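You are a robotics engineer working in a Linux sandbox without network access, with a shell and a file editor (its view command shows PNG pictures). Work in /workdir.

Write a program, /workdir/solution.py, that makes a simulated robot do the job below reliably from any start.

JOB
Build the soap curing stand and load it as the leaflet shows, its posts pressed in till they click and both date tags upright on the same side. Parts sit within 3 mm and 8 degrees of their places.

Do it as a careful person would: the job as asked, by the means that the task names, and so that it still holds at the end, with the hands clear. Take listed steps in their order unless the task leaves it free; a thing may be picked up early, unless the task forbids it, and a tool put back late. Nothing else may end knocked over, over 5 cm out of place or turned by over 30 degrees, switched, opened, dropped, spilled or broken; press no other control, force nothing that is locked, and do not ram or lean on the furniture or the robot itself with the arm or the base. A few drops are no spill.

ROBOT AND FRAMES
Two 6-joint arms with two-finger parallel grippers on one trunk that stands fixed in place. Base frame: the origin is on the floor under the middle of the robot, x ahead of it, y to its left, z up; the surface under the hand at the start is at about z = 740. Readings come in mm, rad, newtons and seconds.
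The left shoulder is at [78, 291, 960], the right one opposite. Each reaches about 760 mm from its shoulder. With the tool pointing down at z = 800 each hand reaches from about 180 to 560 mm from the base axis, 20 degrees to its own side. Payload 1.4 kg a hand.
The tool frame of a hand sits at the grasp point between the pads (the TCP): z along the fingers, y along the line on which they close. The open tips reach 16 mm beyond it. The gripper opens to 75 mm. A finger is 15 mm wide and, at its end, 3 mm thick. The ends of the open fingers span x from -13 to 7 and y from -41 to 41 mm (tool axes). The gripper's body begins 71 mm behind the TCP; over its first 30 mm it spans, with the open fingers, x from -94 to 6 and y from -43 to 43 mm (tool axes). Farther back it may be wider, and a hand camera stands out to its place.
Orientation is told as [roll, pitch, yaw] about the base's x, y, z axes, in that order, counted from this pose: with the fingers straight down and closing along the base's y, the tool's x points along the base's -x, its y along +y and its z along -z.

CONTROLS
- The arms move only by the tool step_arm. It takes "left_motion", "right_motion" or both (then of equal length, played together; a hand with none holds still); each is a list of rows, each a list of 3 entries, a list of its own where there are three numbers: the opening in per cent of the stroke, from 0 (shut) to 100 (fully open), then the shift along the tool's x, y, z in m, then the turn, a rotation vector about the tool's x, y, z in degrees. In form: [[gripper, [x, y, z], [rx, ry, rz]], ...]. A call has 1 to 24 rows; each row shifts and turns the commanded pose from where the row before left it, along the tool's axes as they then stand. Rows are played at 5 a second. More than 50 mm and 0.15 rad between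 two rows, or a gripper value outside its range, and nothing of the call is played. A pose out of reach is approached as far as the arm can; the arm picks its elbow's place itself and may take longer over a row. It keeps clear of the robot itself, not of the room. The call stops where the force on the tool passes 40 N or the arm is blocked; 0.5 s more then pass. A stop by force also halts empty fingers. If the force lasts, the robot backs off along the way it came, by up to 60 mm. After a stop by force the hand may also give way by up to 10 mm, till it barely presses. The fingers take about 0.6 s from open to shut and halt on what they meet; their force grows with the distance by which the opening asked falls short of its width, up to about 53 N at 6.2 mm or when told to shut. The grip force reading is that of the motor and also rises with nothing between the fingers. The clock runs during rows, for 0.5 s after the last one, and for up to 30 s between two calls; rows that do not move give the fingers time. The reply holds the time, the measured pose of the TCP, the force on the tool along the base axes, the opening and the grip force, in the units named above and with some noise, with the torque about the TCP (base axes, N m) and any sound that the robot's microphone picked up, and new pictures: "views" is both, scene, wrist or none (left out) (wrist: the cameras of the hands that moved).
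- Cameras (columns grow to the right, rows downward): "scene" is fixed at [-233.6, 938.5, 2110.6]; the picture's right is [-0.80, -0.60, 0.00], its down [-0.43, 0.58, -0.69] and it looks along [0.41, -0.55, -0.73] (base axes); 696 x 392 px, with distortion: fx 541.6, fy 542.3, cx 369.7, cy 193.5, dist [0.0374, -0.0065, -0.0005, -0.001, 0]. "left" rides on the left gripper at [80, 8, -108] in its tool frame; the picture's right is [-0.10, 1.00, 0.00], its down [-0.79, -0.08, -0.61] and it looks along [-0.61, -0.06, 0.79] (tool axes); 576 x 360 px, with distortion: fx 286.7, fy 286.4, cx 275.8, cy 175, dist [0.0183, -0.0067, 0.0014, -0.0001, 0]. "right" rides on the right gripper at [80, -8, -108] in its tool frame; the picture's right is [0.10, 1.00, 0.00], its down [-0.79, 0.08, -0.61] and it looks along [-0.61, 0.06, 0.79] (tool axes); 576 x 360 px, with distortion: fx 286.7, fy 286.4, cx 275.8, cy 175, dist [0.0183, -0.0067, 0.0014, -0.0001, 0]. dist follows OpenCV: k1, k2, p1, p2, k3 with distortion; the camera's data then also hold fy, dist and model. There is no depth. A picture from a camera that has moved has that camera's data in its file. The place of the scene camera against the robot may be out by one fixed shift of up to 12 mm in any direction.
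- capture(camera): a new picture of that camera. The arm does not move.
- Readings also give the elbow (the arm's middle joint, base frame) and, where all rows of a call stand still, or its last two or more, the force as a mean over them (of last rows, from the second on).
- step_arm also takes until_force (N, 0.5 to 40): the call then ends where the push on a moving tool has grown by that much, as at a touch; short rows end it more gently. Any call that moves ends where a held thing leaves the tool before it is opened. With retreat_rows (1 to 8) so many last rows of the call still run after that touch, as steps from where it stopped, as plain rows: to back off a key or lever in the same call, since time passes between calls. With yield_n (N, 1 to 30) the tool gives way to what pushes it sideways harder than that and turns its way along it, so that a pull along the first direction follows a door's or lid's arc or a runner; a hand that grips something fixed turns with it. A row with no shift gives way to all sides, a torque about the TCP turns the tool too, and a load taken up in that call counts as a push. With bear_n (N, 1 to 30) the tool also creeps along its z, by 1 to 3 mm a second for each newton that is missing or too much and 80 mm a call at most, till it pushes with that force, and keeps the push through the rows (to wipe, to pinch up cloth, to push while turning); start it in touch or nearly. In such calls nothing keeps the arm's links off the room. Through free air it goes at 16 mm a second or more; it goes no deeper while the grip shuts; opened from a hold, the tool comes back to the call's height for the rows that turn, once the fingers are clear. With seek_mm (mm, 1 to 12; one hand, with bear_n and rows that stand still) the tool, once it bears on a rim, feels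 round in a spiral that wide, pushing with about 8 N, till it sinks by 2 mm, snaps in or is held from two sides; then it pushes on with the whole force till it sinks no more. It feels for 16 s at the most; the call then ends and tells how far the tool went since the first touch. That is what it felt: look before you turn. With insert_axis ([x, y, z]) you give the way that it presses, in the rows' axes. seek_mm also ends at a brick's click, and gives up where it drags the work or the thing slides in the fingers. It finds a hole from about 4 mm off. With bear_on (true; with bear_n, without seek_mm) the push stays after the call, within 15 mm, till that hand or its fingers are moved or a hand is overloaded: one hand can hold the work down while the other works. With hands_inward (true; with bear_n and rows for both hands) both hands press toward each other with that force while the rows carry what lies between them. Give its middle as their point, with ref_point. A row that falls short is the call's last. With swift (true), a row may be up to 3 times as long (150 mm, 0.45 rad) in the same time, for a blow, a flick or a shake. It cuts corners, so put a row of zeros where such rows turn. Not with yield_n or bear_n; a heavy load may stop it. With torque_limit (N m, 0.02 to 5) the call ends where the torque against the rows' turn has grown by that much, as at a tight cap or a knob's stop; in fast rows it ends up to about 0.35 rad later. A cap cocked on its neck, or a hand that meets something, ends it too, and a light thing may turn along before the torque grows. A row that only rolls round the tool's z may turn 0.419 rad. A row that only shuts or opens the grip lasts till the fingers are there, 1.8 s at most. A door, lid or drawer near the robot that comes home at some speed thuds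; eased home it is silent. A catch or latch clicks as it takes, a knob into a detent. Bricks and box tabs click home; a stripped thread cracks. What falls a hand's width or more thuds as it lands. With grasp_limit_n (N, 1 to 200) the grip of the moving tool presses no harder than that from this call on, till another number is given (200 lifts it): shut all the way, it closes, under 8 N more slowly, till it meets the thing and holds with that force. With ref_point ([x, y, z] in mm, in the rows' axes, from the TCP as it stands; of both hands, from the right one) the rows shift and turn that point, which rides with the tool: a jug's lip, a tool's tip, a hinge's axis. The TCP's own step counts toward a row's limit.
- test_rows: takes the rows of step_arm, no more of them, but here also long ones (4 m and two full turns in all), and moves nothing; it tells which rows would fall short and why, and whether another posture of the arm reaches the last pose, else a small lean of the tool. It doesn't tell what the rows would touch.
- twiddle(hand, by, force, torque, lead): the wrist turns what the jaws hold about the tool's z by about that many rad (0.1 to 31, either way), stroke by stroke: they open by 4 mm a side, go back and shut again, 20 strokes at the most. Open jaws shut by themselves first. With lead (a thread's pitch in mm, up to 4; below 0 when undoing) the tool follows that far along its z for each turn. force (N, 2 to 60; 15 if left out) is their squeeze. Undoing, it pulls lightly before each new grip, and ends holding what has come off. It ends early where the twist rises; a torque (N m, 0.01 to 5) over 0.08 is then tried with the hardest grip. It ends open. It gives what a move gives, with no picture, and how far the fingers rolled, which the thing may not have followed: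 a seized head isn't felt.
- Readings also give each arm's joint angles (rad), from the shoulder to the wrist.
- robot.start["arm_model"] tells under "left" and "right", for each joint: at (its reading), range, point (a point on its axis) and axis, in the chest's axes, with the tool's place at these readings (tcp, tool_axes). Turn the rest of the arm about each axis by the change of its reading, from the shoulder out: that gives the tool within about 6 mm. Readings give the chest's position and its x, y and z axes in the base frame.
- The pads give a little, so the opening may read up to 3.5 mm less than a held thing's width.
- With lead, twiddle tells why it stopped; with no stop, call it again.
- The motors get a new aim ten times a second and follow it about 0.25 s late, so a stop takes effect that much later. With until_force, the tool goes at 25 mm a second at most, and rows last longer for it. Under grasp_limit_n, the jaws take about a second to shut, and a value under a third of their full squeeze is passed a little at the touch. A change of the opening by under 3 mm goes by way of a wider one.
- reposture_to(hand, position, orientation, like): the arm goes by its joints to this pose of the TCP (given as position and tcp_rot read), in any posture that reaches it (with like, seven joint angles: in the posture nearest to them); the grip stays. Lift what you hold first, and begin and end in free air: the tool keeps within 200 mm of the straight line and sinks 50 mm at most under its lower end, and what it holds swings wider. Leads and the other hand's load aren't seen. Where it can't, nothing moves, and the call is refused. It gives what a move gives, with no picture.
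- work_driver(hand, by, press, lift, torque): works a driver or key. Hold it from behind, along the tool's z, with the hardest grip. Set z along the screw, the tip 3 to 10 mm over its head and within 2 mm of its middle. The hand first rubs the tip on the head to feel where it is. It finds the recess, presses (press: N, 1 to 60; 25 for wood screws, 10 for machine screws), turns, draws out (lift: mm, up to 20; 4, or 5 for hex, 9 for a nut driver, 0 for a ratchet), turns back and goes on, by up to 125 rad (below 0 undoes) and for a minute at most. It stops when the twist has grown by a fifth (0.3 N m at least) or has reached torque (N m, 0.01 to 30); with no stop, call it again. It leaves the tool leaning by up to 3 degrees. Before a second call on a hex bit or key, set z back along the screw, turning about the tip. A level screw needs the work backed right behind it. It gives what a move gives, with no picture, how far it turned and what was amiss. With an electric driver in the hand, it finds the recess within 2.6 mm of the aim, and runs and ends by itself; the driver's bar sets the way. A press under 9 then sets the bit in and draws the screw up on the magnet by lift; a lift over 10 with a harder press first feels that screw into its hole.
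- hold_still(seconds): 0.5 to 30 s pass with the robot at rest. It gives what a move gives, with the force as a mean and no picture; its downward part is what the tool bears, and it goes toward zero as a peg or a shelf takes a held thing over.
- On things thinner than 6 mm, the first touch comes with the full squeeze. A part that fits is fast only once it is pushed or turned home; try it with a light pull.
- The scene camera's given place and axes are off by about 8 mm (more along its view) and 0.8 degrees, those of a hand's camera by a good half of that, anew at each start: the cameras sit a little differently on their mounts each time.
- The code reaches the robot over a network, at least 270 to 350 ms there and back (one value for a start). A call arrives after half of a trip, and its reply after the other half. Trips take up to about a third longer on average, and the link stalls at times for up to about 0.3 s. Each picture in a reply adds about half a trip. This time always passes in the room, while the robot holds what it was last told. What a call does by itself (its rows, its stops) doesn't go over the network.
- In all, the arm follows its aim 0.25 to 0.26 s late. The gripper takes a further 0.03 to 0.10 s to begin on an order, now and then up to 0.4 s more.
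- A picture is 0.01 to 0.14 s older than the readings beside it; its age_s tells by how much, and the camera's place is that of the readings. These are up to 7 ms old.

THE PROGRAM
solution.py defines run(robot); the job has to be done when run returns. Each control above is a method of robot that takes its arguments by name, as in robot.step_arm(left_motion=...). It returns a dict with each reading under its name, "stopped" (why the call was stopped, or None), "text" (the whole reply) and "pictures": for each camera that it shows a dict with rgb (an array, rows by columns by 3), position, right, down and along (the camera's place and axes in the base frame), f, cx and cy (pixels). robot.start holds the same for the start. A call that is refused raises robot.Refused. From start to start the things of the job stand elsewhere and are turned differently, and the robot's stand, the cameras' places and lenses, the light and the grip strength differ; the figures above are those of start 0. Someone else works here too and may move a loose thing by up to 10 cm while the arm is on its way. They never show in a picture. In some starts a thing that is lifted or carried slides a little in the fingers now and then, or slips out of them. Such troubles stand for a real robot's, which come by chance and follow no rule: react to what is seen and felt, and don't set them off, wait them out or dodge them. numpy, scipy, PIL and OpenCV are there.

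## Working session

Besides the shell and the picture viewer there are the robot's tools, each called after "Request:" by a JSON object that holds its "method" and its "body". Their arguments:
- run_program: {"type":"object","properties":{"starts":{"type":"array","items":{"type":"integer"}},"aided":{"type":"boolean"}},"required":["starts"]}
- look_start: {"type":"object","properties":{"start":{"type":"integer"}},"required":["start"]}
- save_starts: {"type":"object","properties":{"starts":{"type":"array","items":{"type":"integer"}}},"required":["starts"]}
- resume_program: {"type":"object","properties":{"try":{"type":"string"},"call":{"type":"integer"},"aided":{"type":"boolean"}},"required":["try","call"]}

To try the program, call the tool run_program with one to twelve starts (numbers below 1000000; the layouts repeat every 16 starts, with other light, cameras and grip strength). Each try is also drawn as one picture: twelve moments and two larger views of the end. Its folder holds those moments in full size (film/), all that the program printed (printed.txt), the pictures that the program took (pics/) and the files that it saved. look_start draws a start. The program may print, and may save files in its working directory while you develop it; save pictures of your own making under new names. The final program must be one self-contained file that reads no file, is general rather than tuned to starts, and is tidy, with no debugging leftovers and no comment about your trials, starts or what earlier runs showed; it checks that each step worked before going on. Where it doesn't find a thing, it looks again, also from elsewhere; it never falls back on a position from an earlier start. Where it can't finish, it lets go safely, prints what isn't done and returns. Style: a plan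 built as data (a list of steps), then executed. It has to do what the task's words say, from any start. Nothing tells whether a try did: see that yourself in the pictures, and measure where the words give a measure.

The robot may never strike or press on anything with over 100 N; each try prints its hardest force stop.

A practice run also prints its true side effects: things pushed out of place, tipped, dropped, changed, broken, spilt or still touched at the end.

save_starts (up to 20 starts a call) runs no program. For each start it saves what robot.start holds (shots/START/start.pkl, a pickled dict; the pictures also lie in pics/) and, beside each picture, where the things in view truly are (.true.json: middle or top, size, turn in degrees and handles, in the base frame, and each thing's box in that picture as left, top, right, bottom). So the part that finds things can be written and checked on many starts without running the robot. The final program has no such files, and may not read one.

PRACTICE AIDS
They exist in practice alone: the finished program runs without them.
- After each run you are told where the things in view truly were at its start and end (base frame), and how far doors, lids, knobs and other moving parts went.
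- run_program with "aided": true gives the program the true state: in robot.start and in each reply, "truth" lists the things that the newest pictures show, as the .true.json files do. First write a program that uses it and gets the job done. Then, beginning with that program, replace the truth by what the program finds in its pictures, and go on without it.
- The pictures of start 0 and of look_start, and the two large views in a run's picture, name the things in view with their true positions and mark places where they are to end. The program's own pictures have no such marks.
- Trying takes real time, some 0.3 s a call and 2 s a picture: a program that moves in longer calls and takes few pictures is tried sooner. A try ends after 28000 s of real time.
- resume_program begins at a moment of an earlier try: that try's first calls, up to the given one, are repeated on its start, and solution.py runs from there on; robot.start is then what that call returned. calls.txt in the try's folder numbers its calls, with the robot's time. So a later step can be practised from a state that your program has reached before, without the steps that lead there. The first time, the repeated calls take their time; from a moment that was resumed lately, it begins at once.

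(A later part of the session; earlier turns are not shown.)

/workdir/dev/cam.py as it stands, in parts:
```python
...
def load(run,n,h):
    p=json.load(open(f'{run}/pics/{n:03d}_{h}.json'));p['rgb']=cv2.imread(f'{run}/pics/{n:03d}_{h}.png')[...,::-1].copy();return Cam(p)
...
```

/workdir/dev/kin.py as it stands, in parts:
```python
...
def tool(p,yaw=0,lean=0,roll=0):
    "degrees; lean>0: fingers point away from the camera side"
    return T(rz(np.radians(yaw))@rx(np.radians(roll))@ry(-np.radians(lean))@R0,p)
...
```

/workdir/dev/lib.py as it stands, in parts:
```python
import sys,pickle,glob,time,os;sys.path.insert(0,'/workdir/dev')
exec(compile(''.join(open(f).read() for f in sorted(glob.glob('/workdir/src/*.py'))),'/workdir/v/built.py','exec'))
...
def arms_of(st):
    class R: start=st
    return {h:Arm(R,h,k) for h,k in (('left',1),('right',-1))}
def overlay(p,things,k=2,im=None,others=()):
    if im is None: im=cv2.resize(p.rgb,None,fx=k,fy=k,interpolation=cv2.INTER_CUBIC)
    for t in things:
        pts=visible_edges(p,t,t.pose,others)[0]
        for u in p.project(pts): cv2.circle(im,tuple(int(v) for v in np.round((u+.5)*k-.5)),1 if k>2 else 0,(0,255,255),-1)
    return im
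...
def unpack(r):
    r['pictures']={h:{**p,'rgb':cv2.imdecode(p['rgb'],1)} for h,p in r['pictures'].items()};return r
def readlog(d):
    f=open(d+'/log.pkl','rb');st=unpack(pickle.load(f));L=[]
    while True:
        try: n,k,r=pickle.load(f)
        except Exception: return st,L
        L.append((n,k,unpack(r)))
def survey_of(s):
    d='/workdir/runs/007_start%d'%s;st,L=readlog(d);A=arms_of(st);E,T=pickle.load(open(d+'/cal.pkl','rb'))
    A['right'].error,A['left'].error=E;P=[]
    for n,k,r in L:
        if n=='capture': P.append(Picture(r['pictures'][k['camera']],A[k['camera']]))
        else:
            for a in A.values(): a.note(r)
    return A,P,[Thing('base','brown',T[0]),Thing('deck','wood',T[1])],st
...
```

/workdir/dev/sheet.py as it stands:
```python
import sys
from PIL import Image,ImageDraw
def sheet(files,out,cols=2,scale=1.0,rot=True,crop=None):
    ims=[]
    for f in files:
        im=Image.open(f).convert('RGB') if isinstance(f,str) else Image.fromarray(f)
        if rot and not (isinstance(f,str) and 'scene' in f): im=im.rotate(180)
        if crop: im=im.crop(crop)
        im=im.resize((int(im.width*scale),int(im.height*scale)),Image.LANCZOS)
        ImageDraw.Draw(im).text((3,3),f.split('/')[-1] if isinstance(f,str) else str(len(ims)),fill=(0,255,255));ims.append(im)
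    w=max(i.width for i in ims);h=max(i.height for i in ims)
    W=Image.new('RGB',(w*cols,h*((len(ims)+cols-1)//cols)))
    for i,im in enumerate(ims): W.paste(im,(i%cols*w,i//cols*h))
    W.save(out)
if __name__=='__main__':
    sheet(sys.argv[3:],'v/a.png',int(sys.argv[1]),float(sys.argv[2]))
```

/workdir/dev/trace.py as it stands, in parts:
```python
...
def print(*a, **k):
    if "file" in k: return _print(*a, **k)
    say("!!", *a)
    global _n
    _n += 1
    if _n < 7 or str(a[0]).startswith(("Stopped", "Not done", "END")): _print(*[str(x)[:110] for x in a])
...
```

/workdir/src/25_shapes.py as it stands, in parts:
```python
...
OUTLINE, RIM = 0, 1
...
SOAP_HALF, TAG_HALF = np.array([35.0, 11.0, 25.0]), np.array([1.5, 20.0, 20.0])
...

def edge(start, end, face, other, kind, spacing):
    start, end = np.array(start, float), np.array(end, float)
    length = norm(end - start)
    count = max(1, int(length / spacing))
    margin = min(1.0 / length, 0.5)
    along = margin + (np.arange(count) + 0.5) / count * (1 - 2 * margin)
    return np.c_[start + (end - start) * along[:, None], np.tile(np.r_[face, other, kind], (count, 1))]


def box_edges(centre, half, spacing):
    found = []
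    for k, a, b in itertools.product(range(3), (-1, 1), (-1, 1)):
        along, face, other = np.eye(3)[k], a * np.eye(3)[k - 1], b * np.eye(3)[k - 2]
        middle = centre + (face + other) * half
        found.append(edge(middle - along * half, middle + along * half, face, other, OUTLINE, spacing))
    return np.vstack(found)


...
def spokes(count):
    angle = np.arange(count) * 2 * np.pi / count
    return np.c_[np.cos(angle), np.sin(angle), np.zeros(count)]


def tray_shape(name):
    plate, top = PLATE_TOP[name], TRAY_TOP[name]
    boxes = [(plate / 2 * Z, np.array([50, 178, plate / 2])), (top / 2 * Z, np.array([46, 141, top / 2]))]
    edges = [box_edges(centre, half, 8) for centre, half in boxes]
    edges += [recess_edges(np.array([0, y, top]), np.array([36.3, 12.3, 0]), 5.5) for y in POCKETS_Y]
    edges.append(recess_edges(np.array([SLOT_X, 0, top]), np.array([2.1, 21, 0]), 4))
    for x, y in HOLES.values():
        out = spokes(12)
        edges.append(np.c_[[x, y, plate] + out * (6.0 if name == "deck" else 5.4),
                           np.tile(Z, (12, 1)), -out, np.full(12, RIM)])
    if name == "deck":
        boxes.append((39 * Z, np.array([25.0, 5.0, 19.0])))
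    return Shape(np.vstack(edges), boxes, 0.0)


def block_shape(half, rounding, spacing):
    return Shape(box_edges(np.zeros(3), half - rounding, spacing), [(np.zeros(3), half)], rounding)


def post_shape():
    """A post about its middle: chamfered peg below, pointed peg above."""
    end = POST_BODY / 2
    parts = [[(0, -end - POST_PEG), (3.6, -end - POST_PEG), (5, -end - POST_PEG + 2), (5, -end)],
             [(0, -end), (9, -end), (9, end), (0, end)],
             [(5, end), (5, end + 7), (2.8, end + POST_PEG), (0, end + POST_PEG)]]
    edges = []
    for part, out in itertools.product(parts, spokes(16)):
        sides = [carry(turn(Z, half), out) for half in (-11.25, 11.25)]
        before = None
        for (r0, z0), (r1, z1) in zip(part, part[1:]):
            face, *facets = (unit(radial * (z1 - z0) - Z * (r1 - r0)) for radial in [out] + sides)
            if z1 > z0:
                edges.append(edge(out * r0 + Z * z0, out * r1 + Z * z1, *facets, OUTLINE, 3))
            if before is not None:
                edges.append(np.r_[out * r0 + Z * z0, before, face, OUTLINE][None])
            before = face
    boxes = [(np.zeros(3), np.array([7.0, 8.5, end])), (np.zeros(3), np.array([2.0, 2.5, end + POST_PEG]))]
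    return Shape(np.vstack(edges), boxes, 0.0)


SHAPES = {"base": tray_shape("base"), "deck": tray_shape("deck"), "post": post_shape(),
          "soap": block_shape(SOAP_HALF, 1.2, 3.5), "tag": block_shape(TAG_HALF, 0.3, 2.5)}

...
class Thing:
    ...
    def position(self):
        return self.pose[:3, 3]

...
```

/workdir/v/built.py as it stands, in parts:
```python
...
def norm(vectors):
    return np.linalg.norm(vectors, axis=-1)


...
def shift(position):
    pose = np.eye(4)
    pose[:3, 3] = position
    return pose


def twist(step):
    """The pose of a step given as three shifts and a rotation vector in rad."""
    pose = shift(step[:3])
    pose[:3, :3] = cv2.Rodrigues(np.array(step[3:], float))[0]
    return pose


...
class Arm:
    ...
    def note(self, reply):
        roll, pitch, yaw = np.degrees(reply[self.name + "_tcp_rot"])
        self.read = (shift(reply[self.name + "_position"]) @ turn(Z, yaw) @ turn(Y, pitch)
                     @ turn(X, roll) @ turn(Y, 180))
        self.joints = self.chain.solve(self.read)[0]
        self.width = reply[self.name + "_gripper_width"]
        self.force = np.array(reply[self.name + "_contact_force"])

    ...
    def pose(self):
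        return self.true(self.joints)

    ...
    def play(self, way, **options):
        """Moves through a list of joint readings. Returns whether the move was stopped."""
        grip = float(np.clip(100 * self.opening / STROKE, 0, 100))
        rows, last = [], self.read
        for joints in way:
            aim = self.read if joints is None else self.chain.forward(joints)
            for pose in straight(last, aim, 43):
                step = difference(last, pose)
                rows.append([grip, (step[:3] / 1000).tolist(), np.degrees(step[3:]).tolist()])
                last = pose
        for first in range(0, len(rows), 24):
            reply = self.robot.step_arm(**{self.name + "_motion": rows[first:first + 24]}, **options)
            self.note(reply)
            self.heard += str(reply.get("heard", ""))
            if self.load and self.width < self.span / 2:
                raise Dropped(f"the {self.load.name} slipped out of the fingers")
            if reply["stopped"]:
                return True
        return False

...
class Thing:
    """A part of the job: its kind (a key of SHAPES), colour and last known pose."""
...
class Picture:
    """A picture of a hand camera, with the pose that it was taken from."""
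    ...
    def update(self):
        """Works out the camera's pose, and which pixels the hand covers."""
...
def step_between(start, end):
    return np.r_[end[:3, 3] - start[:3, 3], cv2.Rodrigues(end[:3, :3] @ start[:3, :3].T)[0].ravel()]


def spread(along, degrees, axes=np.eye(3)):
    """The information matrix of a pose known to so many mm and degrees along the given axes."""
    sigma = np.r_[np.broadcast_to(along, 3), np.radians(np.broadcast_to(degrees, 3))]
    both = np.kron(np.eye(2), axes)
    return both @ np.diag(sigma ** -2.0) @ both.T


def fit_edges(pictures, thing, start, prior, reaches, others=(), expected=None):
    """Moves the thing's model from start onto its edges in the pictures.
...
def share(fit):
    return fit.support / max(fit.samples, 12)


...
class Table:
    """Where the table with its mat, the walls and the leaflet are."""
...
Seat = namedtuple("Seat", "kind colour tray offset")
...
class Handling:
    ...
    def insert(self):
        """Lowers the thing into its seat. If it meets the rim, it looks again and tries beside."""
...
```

```bash
cd /workdir; cat >> dev/lib.py <<'E'
class Run:
    def __init__(s,d):
        s.d=d='/workdir/runs/'+d;f=open(d+'/log.pkl','rb');s.st=unpack(pickle.load(f));s.L=[None];s.S=[]
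        while True:
            try: s.L.append(pickle.load(f))
            except Exception: break
        f=open(d+'/state.pkl','rb')
        while True:
            try: s.S.append(pickle.load(f))
            except Exception: break
        s.A=arms_of(s.st);s.A['right'].error,s.A['left'].error=s.S[-1][2]
    def pic(s,n):
        k=s.L[n][1];a=s.A[k['camera']]
        for m in range(n-1,0,-1):
            if s.L[m][0]=='step_arm': a.note(s.L[m][2]);break
        p=s.L[n][2]['pictures'][k['camera']];return Picture({**p,'rgb':cv2.imdecode(p['rgb'],1)},a)
    def snap(s,n,tag=''):
        c=[x for x in s.S if x[0]<=n and x[1].startswith(tag)];x=[y for y in c if y[0]==c[-1][0]][0]
        T=[]
        for k,c,M,seat in x[3]: T.append(Thing(k,c,M));T[-1].seat=seat and Seat(*seat)
        tab=Table.__new__(Table);tab.__dict__.update(x[5] or {});return T,dict(x[4]),tab
    def truth(s,n): return s.L[n][2].get('truth')
def grid(ims,cols,name='v/a.png'):
    h=max(i.shape[0] for i in ims);w=max(i.shape[1] for i in ims);ims=[np.pad(i,((0,h-i.shape[0]),(0,w-i.shape[1]),(0,0))) for i in ims]
    ims+=[ims[0]*0]*(-len(ims)%cols);cv2.imwrite('/workdir/'+name,np.vstack([np.hstack(ims[k:k+cols]) for k in range(0,len(ims),cols)])[...,::-1])
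def label(im,t): cv2.putText(im,str(t),(4,16),0,.55,(255,255,0),2);return im
E
cat > dev/show.py <<'E'
from lib import *
R=Run(sys.argv[1]);ims=[];k=float(os.environ.get('K',1))
for n in map(int,sys.argv[2:]):
    p=R.pic(n);T=R.snap(n)[0];im=cv2.resize(p.rgb,None,fx=k,fy=k,interpolation=cv2.INTER_CUBIC)
    for t in T:
        if norm(t.position-p.pose[:3,3])<480: overlay(p,[t],k,im,[x for x in T if x is not t])
    ims.append(label(im,n))
grid(ims,int(os.environ.get('C',3 if k==1 else 2)))
E
K=1.4 timeout 100 python dev/show.py 008_start0 98 103 109 113 303 333; python - <<'E'
import sys;sys.path.insert(0,'/workdir/dev')
from lib import *
R=Run('008_start0')
for n in (98,103,109,113,298,303):
    p=R.pic(n);print(n,p.tool[:3,3],[(t['name'],t['centre'],t.get('tilt')) for t in R.truth(n) if norm(np.array(t['centre'])-p.tool[:3,3])<90 and 'soap' in t['name']])
print(R.truth(103)[0])
E
```

```text
98 [355.84 375.13 850.76] [('fresh clay soap', [368.0, 386.0, 768.0], 6)]
103 [521.64   7.52 841.04] [('fresh clay soap', [532.0, 6.0, 807.0], 5), ('fresh charcoal soap', [537.0, 50.0, 789.0], 0)]
109 [524.39   8.28 822.57] [('fresh clay soap', [537.0, 7.0, 789.0], 0), ('fresh charcoal soap', [537.0, 50.0, 789.0], 0)]
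113 [522.29   7.76 832.08] [('fresh clay soap', [536.0, 7.0, 799.0], 0), ('fresh charcoal soap', [537.0, 50.0, 789.0], 0)]
298 [502.17 -39.5  839.14] [('fresh charcoal soap', [531.0, -39.0, 811.0], 3), ('fresh clay soap', [535.0, 6.0, 789.0], 0)]
303 [508.44 -35.46 823.96] [('fresh clay soap', [537.0, -107.0, 789.0], 0), ('fresh charcoal soap', [538.0, -35.0, 797.0], 1), ('fresh clay soap', [535.0, 6.0, 789.0], 0)]
{'name': 'curing stand base', 'centre': [536.0, -72.0, 761.0], 'size': [356.0, 100.0, 30.0], 'yaw': -90.0, 'tilt': 0, 'foot_top_z': [746.0, 776.0]}
```

View /workdir/v/a.png

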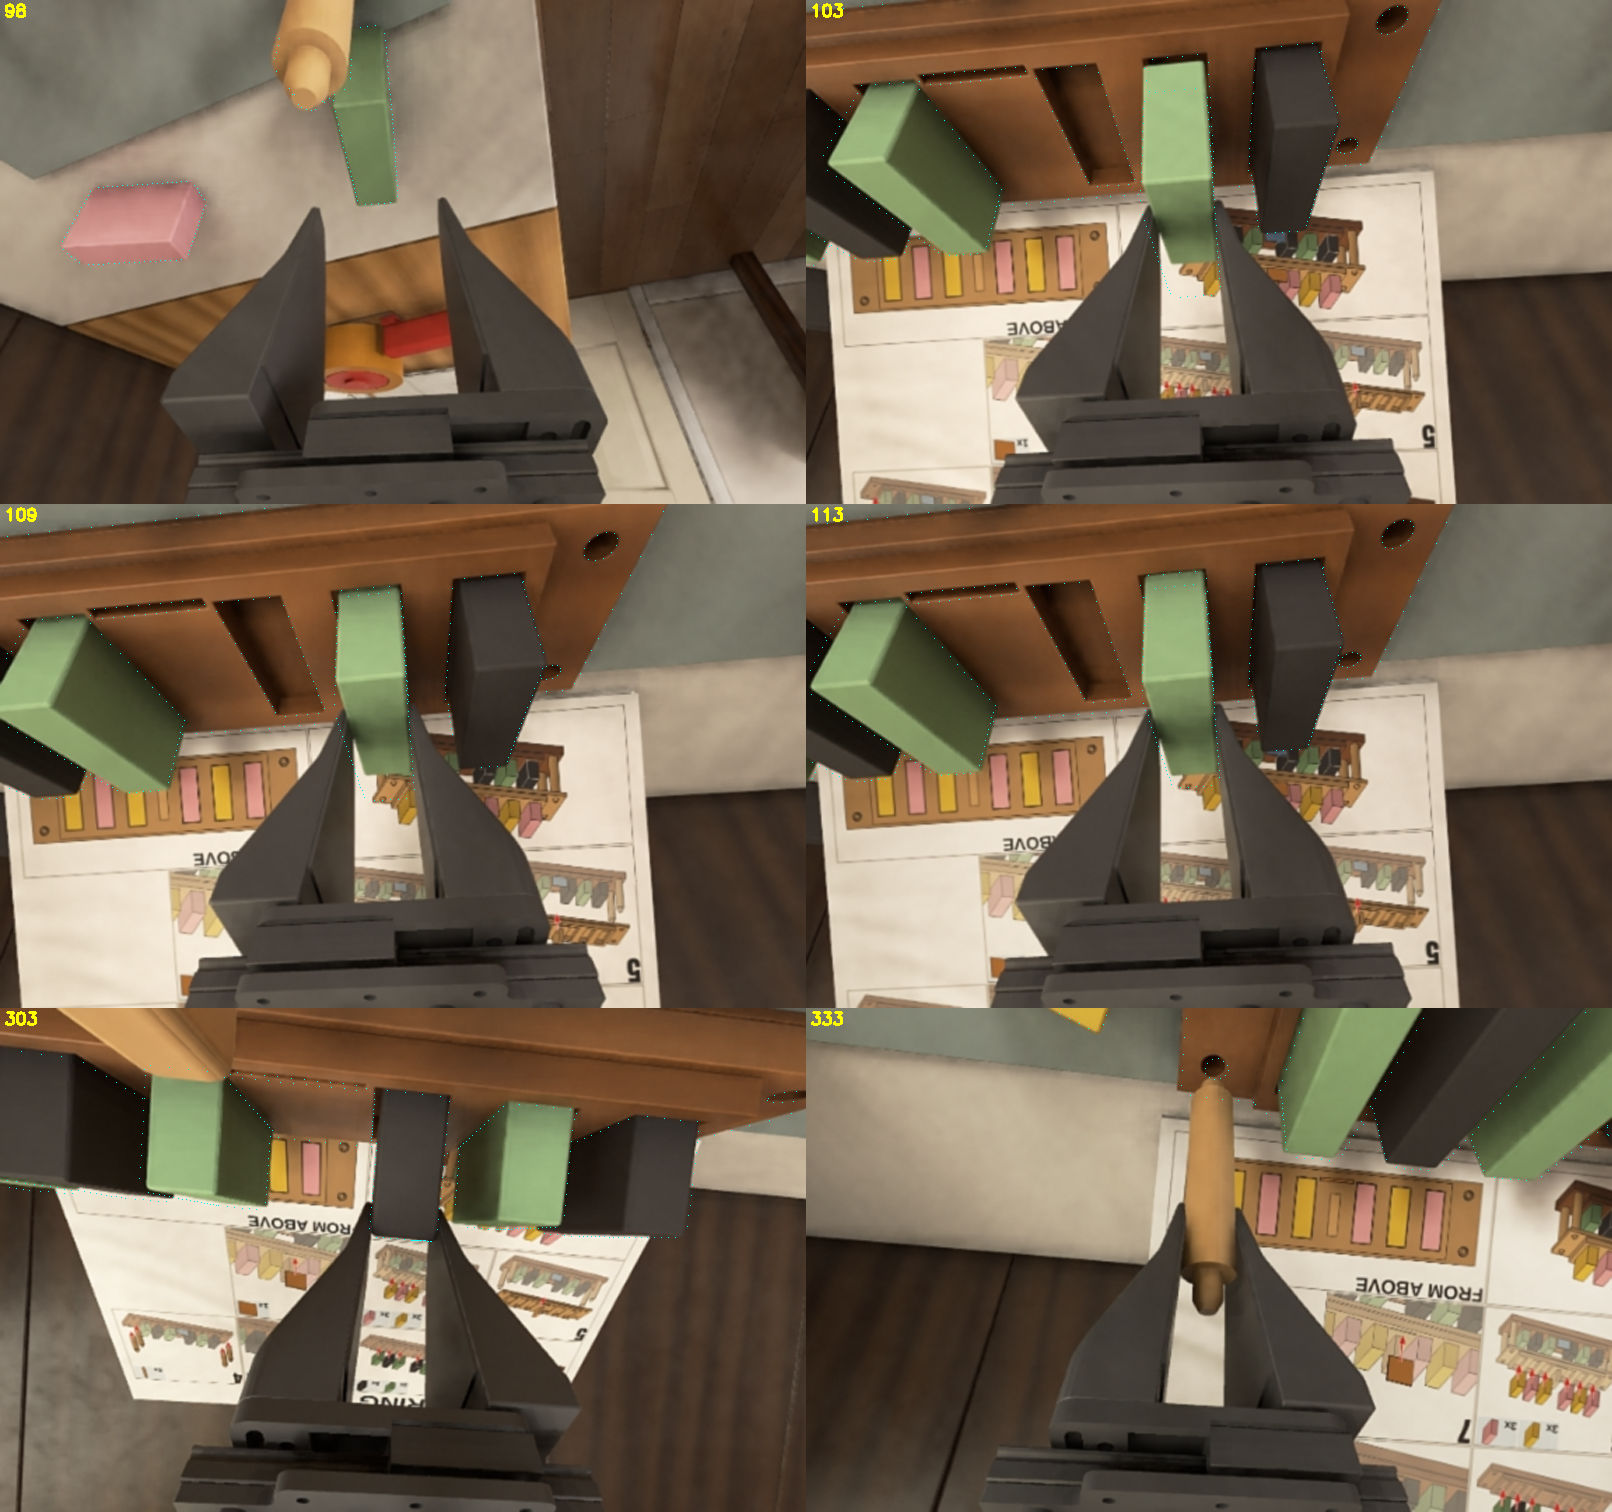

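```bash
cd /workdir; L=runs/008_start0/log.txt; sed -n "/#28[4-9] /,/#299/p" $L | sed 's/stopped in row/STOP/; s/(left hand).*//; s/(right hand).*//' | cut -c1-150 | tail -28; echo;  awk '/^SURVEY/{f=1} f' runs/008_start10/log.txt | grep -v "^   #" | cut -c1-150 | uniq | grep -v "tray\|pressed True"| head -70
```

```text
   #284 t451/721/24 r n9 until=8 [ 690.5 -365.7  822.2] F [ 5.3 -1.2 -0.2] w 56.9 0.0 STOP 3 
   #285 t453/723/24 r n8 until=8 [ 694.3 -362.   813.3] F [ 3.8 -1.5 -1.6] w 56.9 0.1 STOP 4 
!! Trying again: the fingers met something at the charcoal soap
MOVE charcoal soap [ 721.2 -336.9  763.8] right w22 lean 51>52 askew -10 cost 3.0 SEAT [532. -37. 789.]
   #286 t455/725/24 r n3  [ 683.2 -372.8  840.5] F [ 8.2 -2.1 -0.7] w 56.9 0.1  
   #287 picture right
  confirm charcoal soap [ 0.7  0.1  0.2 -0.1 -0.   0.1] share 0.59 n64
   #288 t457/728/25 r n12 until=8 [ 684.3 -370.2  835.2] F [ 4.6 -1.4 -1. ] w 56.9 0.0 STOP 3 
   #289 t458/730/25 r n11 until=8 [ 684.8 -370.   833.7] F [ 5.8 -1.3  0. ] w 56.9 0.1 STOP 2 
!! Trying again: the fingers met something at the charcoal soap
MOVE charcoal soap [ 721.9 -336.8  764. ] right w22 lean 51>52 askew -10 cost 3.0 SEAT [532. -37. 789.]
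   #290 t459/731/25 r n1  [ 685.8 -371.1  842.2] F [ 1.5 -0.8 -0.5] w 56.9 0.0  
   #291 picture right
  confirm charcoal soap [-0.8  0.6 -0.  -0.   0.  -0.1] share 0.56 n61
   #292 t462/735/25 r n12 until=8 [ 690.1 -363.8  821.8] F [-3.4  1.9 -0.5] w 56.9 0.0 STOP 7 
   #293 t464/738/25 r n8 until=8 [ 699.2 -356.7  795. ] F [ 5.  -1.5 -0.6] w 56.9 0.1 STOP 8 
   #294 t466/739/25 r n2 until=8 [ 702.5 -353.8  791.1] F [-4.5  0.7  1.2] w 56.9 0.0  
   #295 t469/744/25 r n1 grasp=15 [ 703.3 -354.4  790. ] F [-4.8  0.4 -0.9] w 22.0 14.8  
   #296 t471/747/25 r n4  [ 701.2 -354.4  811.7] F [ 7.9 -1.8 -2.7] w 22.0 15.1  
   #297 t476/757/25 r n23  [503.9 -38.5 840. ] F [-2.6 -1.3 -0.1] w 22.0 14.6  
   #298 picture right
  tray [ 2.9  0.8 -0.9  0.2  0.3 -0.1]
  load [-0.2  0.  -2.2  0.1  0.7 -0.1] share 0.81 n74 rel [-4.8 -3.1 23.6 -0.5  0.7  0.3] 
   #299 t478/761/25 r n2  [507.9 -33.7 832.9] F [-2.5 -1.9  0.7] w 22.0 14.6  

SURVEY [('base', [585.0, -22.0, 746.0]), ('deck', [445.0, -22.0, 746.0]), ('post', [397.0, 208.0, 803.0]), ('post', [397.0, 260.0, 803.0]), ('post', [
MOVE charcoal soap [612.5 374.5 770.4] left w22 lean 22>22 askew 0 cost 0.4 SEAT [584.6  98.9 789. ]
  confirm charcoal soap [-1.2 -0.1 -1.   0.1  0.1  0. ] share 0.96 n56
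  load [-0.2 -0.   1.  -0.  -0.4  0.3] share 0.72 n74 rel [-4.   0.8 31.1 -0.4 -0.5 -0.2] 
  sunk [ 1.  -0.4 -0.  -0.1 -0.1  0.2] (array([0., 0.]),)
  confirm charcoal soap [ 0.5 -1.6  0.8 -0.3  0.   0.7] share 0.70 n63
MOVE clay soap [ 441.8 -288.1  770.7] right w22 lean 22>22 askew 0 cost 0.8 SEAT [ 584.1 -144.9  789. ]
  confirm clay soap [ 1.2  1.   1.2  0.3  0.4 -0.1] share 0.74 n69
  load [-1.4  0.1  0.7  0.2  0.  -0.1] share 0.74 n74 rel [-2.4 -2.3 30.3  0.5  0.   0.3] 
  sunk [-0.5 -0.4  8.5  0.   0.1 -0. ] (array([0., 0.]),)
  load [-0.3  0.   0.1  0.1 -0.   0.1] share 0.72 n74 rel [-0.9 -0.1  7.7  0.1 -0.1  0. ] TOUCH
  sunk [ 0.8 -1.1 -0.7 -0.3 -0.2 -0.3] (array([-0.,  0.]),)
  confirm clay soap [ 0.9  0.3  0.1  0.1 -0.4 -0. ] share 0.89 n63
MOVE charcoal soap [ 551.6 -419.5  771.6] right w22 lean 21>22 askew 0 cost 0.4 SEAT [ 583.9 -100.1  789. ]
  confirm charcoal soap [-1.5  1.8 -0.6  0.1  0.   0.4] share 0.97 n66
  load [ 0.   0.2  1.4 -0.3 -0.2 -0. ] share 0.55 n74 rel [-3.   4.5 25.1 -0.6  0.2  0.7] 
  sunk [-0.6 -1.  12.8  0.1 -0.  -0.1] (array([0., 0.]),)
  load [ 0.8  0.1 -0.7 -0.1 -0.3 -0.1] share 0.59 n74 rel [ 0.6 -0.9 12.1 -0.1 -0.4 -0.2] TOUCH
  sunk [-0.6 -0.3 -1.7 -0.1 -0.1  0. ] (array([-0.,  0.]),)
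  confirm charcoal soap [-1.2  1.6 -0.3  0.1 -0.   0.2] share 0.84 n44
MOVE charcoal soap [ 512.5 -321.3  770.9] right w22 lean 37>37 askew 0 cost 0.9 SEAT [583.7  14.7 789. ]
  confirm charcoal soap [ 0.  -0.6  0.6 -0.3  0.1 -0.1] share 0.96 n64
  load [-1.2  0.2  1.8 -0.  -0.6  0.2] share 0.62 n74 rel [-2.2 -1.1 32.4 -0.1 -0.7 -0.2] 
  sunk [-1.  -2.  13.7 -0.1  0.3 -0. ] (array([0., 0.]),)
  load [-0.3  0.1 -0.3  0.1 -0.7  0.3] share 0.59 n74 rel [-2.2 -1.2 12.1 -0.1 -0.4  0.2] TOUCH
  sunk [-1.1  0.  11.1  0.2  0.1 -0. ] (array([-0.,  0.]),)
  load [-1.4 -0.1  0.7 -0.1  0.7  0.1] share 0.56 n74 rel [-2.  -1.1 11.9  0.   0.9 -0.1] TOUCH
  sunk [-0.6 -1.4  1.7 -0.1  0.3 -0.2] (array([-0. , -0.8]),)
  confirm charcoal soap [-0.9  0.3 -0.   0.  -0.1 -0.1] share 0.81 n44
MOVE clay soap [546.6 346.2 771.9] left w22 lean 44>45 askew 0 cost 1.6 SEAT [583.1 -57.5 789. ]
  confirm clay soap [ 1.5  0.8 -0.6 -0.3  0.1 -0.4] share 0.85 n69
  load [-4.   0.  -0.4 -0.  -0.2  0.5] share 0.82 n74 rel [-8.7  2.6 29.5  0.  -0.1  0.5] 
  load [ 0.4 -0.   0.1  0.1 -0.4  0. ] share 0.84 n74 rel [ 2.2 -1.  21.7 -0.  -0.7  0. ] 
  sunk [-2.   1.1 10.2  0.2  0.5 -0.1] (array([0., 0.]),)
  load [-2.  -0.1  2.4  0.3  0.8 -0.4] share 0.46 n74 rel [-3.4  1.5 12.   0.5  1.4 -0.6] TOUCH
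  sunk [-1.9  0.7  2.   0.3  0.1 -0. ] (array([-0.,  0.]),)
  confirm clay soap [-2.1 -1.1 -0.  -0.2  0.1  0.1] share 0.81 n63
MOVE clay soap [474.2 344.3 770.5] left w22 lean 30>30 askew -10 cost 2.5 SEAT [582.4  55.  789. ]
  confirm clay soap [ 0.6  0.3 -0.6  0.2  0.2  0.1] share 0.87 n74
  load [-1.1  0.1 -0.3  0.   0.4  0.9] share 0.87 n74 rel [-5.7 -1.8 31.2 -0.1  0.1  1.2] 
  load [-0.2  0.   0.1  0.1  0.1  0.1] share 0.86 n74 rel [ 0.3 -0.8 21.8 -0.1  0.1  0.2] 
  sunk [-0.1 -0.9  0.  -0.2  0.1  0.1] (array([0., 0.]),)
  confirm clay soap [-0.7 -2.5  0.5 -0.1 -0.  -0.1] share 0.83 n63
MOVE blue tag [ 396.9 -373.2  767.5] right w40 lean 27>26 askew 0 cost 2.7 SEAT [547.5 -23.8 784. ]
  confirm blue tag [-1.4  1.   0.1 -0.4  0.8  1.2] share 0.60 n62
  load [ 1.1 -0.2  0.6 -0.6  0.4 -0.1] share 0.82 n62 rel [-0.  -0.8 29.2 -0.6  1.   0.6] 
  sunk [ 0.8  0.  13.1  0.1 -0.5 -0.1] (array([0., 0.]),)
  load [ 1.3  0.3 -0.4  0.2  0.8 -0.2] share 0.80 n54 rel [ 2.5 -0.7 12.2  0.3  0.3 -0.5] TOUCH
  sunk [ 2.7 -0.3 11.5  0.1 -0.4 -0.1] (array([-0.,  0.]),)
  load [-0.9  0.   0.5  0.3  0.4 -0.2] share 0.85 n47 rel [ 1.5  0.9 12.1  0.4 -0.1 -0.2] TOUCH
  sunk [-0.  -0.5  1.6  0.1  0.   0.1] (array([-0. , -0.6]),)
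  confirm blue tag [0.5 1.1 2.1 0.1 0.2 0.8] share 0.88 n39
MOVE post [396.9 207.7 802.5] right w18 lean 37>37 askew 0 cost 0.4 SEAT [ 618.4 -183.4  805. ]
  confirm post [-0.5 -1.8  0.6 -0.1  0.1  0.1] share 0.81 n58
!! Trying again: the base is not where it was
!! Trying again: there is no place to set the post down
!! Trying again: a place is out of reach
!! Stopped: too many tries have failed
!! Not done: press the four posts in till they click; set the deck on the posts, its slot above that of the base; stand the upper soaps in the deck; p
!! END calls 217 cpu 29 troubles 42 seated 7
```

```bash
cd /workdir; python - <<'E'
def sub(p,*pairs):
    s=open(p).read()
    for a,b in zip(pairs[::2],pairs[1::2]):
        assert s.count(a)==1,(p,a,s.count(a));s=s.replace(a,b)
    open(p,'w').write(s)
open('dev/ed.py','w').write('''def sub(p,*pairs):
    p='/workdir/'+p;s=open(p).read()
    for a,b in zip(pairs[::2],pairs[1::2]):
        assert s.count(a)==1,(p,a,s.count(a));s=s.replace(a,b)
    open(p,'w').write(s)
def between(p,a,b,new):
    p='/workdir/'+p;s=open(p).read();i=s.index(a);j=s.index(b,i) if b else len(s);open(p,'w').write(s[:i]+new+s[j:])
''')
sub('src/25_shapes.py',
'''def edge(start, end, face, other, kind, spacing):
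    start, end = np.array(start, float), np.array(end, float)
    length = norm(end - start)
    count = max(1, int(length / spacing))
''','''def edge(start, end, face, other, kind, spacing, least=1):
    start, end = np.array(start, float), np.array(end, float)
    length = norm(end - start)
    count = max(least, int(length / spacing))
''',
"middle + along * half, face, other, OUTLINE, spacing))","middle + along * half, face, other, OUTLINE, spacing,\n                          least=12 * bool(along @ half > 9) or 1))",
'''        out = spokes(12)
        edges.append(np.c_[[x, y, plate] + out * (6.0 if name == "deck" else 5.4),
                           np.tile(Z, (12, 1)), -out, np.full(12, RIM)])''','''        out = spokes(20)
        edges.append(np.c_[[x, y, plate] + out * (6.0 if name == "deck" else 5.4),
                           np.tile(Z, (20, 1)), -out, np.full(20, RIM)])''',
"*facets, OUTLINE, 3))","*facets, OUTLINE, 4 if r0 > 8 else 1.6))",
"block_shape(SOAP_HALF, 1.2, 3.5)","block_shape(SOAP_HALF, 1.2, 4.5)")
E
cat > dev/t15.py <<'E'
from lib import *
D=np.array([1,1,1,57.3,57.3,57.3])
for d in sys.argv[1:]:
  R=Run(d)
  for n,tag,_,T0,holds,tab in R.S:
    if tag!='load' and not (tag=='end'): continue
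    if R.L[n][0]!='capture':
        n=max(k for k in range(1,n) if R.L[k][0]=='capture')
    if not holds: continue
    T,H,tab=R.snap(n);p=R.pic(n);hold=holds[0][1];pose=p.tool@hold
    t=min((x for x in T if x.kind!='base'),key=lambda x:norm(x.position-pose[:3,3]))
    if tag=='end': t=min((x for x in T if x.kind=='post'),key=lambda x:x.position[1]);t.pose=pose
    t0=time.process_time()
    starts=[shift(-z*Z)@p.tool@twist(np.r_[x,0,0,0,np.radians(a),0])@hold for x,z,a in [(0,z,a) for z in (0,6,12,18) for a in (0,-9,9,-18,18)]+[(6,0,0),(-6,0,0),(0,-6,0)]]
    F=[fit_edges([p],t,s,spread((2,.5,2),(1,2,1),p.tool[:3,:3]),(8,6,4,3,2,2)) for s in starts];k=np.argmax([f.support*share(f) for f in F]);f=F[k]
    B=T[0];g=fit_edges([p],B,B.pose,spread((3,3,2.5),.6),(8,6,4,3,2,2),T[1:])
    tr={x['name']:x for x in sorted(R.truth(n),key=lambda x:-norm(np.array(x['centre'])-pose[:3,3]))};nm=[k for k in tr if t.kind in k and (t.colour in k or t.kind=='post')]
    rel=(f.pose[:3,3]-g.pose[:3,3]-(np.array(tr[nm[0]]['centre'])-np.array(tr['curing stand base']['centre'])+15*Z)) if nm and 'curing stand base' in tr else ''
    print(n,t.name,'first %.2f best %.2f k%d'%(share(F[0]),share(f),k),(step_between(pose,f.pose)*D).round(1),'tray %.2f n%d'%(share(g),g.samples),'err',np.round(rel,1) if len(rel) else '',round(time.process_time()-t0,2))
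E
timeout 200 python dev/t15.py 008_start0 008_start10
```

```text
50 clay soap first 0.73 best 0.73 k0 [-0.1  0.2  1.1  0.1 -0.8  0.3] tray 0.88 n233 err [ 1.5  0.3 -0.8] 0.12
64 charcoal soap first 0.60 best 0.60 k0 [ 0.8  0.2  1.8 -0.3 -0.5  0.1] tray 0.86 n256 err [ 0.6 -0.4 -0.1] 0.12
78 clay soap first 0.78 best 0.78 k0 [-0.7  0.   0.5 -0.2  0.7 -0.2] tray 0.89 n204 err [ 2.1  0.3 -0. ] 0.12
91 charcoal soap first 0.62 best 0.62 k0 [ 0.8 -0.   0.5  0.1  0.4 -0. ] tray 0.93 n170 err [-0.2  0.4  0.7] 0.12
103 clay soap first 0.40 best 0.83 k17 [ -0.8  -0.1 -14.    0.    6.2  -0.1] tray 0.82 n184 err [0.5 0.6 0.4] 0.12
109 clay soap first 0.39 best 0.63 k10 [  0.2   0.  -12.4  -0.1   0.2  -0.1] tray 0.77 n183 err [-1.   0.4  1. ] 0.12
113 clay soap first 0.82 best 0.87 k5 [-1.  -0.1 -5.9  0.2 -0.3 -0.2] tray 0.77 n184 err [ 0.5  0.4 -0.1] 0.12
118 clay soap first 0.82 best 0.86 k5 [ 2.1 -0.2 -2.8  0.4 -0.2  0.2] tray 0.78 n178 err [ 2.2  0.6 -0.7] 0.12
124 clay soap first 0.59 best 0.70 k5 [ 1.1 -0.2 -3.3  0.5 -0.4  0.1] tray 0.80 n170 err [-0.6  0.3 -0.3] 0.11
129 clay soap first 0.87 best 0.88 k20 [-1.4  0.1  0.9  0.   0.2 -0.2] tray 0.78 n188 err [ 0.6  0.8 -0.4] 0.12
135 clay soap first 0.85 best 0.89 k22 [-2.   0.3  2.6 -0.5  0.5 -0.2] tray 0.83 n184 err [ 0.   0.7 -0.4] 0.12
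142 clay soap first 0.88 best 0.88 k22 [-1.7  0.3  2.  -0.5  1.  -0.3] tray 0.81 n183 err [-0.   0.7  0.3] 0.12
150 clay soap first 0.87 best 0.90 k20 [-0.9  0.1  0.7 -0.2  0.5 -0.1] tray 0.85 n184 err [ 0.2  0.3 -0.3] 0.12
157 clay soap first 0.82 best 0.87 k22 [-2.   0.3  2.6 -0.5  0.6 -0.2] tray 0.86 n181 err [ 0.6  0.2 -0.2] 0.12
164 clay soap first 0.50 best 0.76 k2 [-4.7  0.3 -0.4  0.5  9.6 -0.7] tray 0.76 n193 err [ 2.1  0.2 -2.2] 0.12
298 charcoal soap first 0.80 best 0.80 k0 [-0.2  0.  -2.3  0.1  0.8 -0.1] tray 0.71 n126 err [ 0.2 -0.3  1.7] 0.12
303 charcoal soap first 0.59 best 0.59 k0 [ 0.2  0.  -0.9 -0.   1.2  0. ] tray 0.74 n125 err [-0.3  0.3  0.8] 0.12
317 blue tag first 0.85 best 0.85 k0 [ 0.7 -0.   1.5 -0.4  0.7 -0.1] tray 0.78 n176 err [ 0.2 -0.5  0.6] 0.12
333 post first 0.65 best 0.74 k22 [-2.1  0.1  4.3 -0.4  0.6  0. ] tray 0.90 n44 err  0.14
51 charcoal soap first 0.71 best 0.71 k0 [-0.3 -0.   1.1 -0.  -0.4  0.3] tray 0.91 n201 err [ 0.9 -0.3 -0.4] 0.12
67 clay soap first 0.77 best 0.77 k0 [-1.4  0.1  0.7  0.2 -0.1 -0.1] tray 0.87 n192 err [ 0.7 -0.2 -0.3] 0.12
74 clay soap first 0.68 best 0.70 k21 [ 2.6  0.  -0.5 -0.   0.6  0.2] tray 0.84 n187 err [ 3.1 -0.1 -0.7] 0.12
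88 charcoal soap first 0.55 best 0.55 k0 [-0.1  0.1  1.6 -0.2 -0.6 -0. ] tray 0.85 n204 err [-0.4  0.   0.4] 0.12
94 charcoal soap first 0.61 best 0.61 k0 [-0.   0.  -0.  -0.   0.1 -0. ] tray 0.84 n196 err [ 0.7  0.4 -0.2] 0.12
108 charcoal soap first 0.64 best 0.64 k0 [-1.3  0.2  1.8 -0.1 -0.8  0.1] tray 0.92 n139 err [ 1.8  0.1 -0.7] 0.12
114 charcoal soap first 0.71 best 0.72 k20 [-1.4 -0.   0.3  0.   0.1  0.1] tray 0.92 n146 err [-0.2  0.7 -0.3] 0.12
121 charcoal soap first 0.57 best 0.58 k22 [-0.7 -0.   1.1 -0.   1.5  0.1] tray 0.90 n149 err [0.8 0.  0.3] 0.12
138 clay soap first 0.76 best 0.84 k20 [-3.5  0.  -0.4 -0.  -0.5  0.6] tray 0.89 n137 err [ 1.1 -0.6 -0.5] 0.11
140 clay soap first 0.87 best 0.87 k0 [ 0.4 -0.   0.2  0.1 -0.5  0. ] tray 0.81 n120 err [ 1.7 -0.2 -0.4] 0.11
146 clay soap first 0.68 best 0.68 k0 [ 0.7 -0.3  1.3  0.1 -0.3 -0.2] tray 0.82 n116 err [ 1.8 -0.8  0.8] 0.11
162 clay soap first 0.87 best 0.88 k20 [-1.6  0.1  0.  -0.   0.7  0.8] tray 0.77 n133 err [ 0.6 -0.3  0.9] 0.12
164 clay soap first 0.86 best 0.86 k0 [-0.2  0.1  0.1  0.1  0.1  0.2] tray 0.74 n131 err [ 0.1 -0.3 -0. ] 0.12
180 blue tag first 0.82 best 0.82 k0 [ 1.1 -0.2  0.6 -0.6  0.4 -0.1] tray 0.72 n143 err [-0.3  0.2  0. ] 0.11
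185 blue tag first 0.91 best 0.91 k0 [-0.   0.1  0.3  0.1  0.2 -0.2] tray 0.73 n121 err [-1.2  0.1  0.8] 0.11
192 blue tag first 0.88 best 0.88 k0 [-1.   0.   0.6  0.2  0.1 -0.2] tray 0.73 n121 err [ 0.2 -0.2 -0.1] 0.11
210 post first 0.65 best 0.65 k0 [ 0.1  0.2  1.7 -0.1  0.4  0. ] tray 0.17 n5 err  0.14
```

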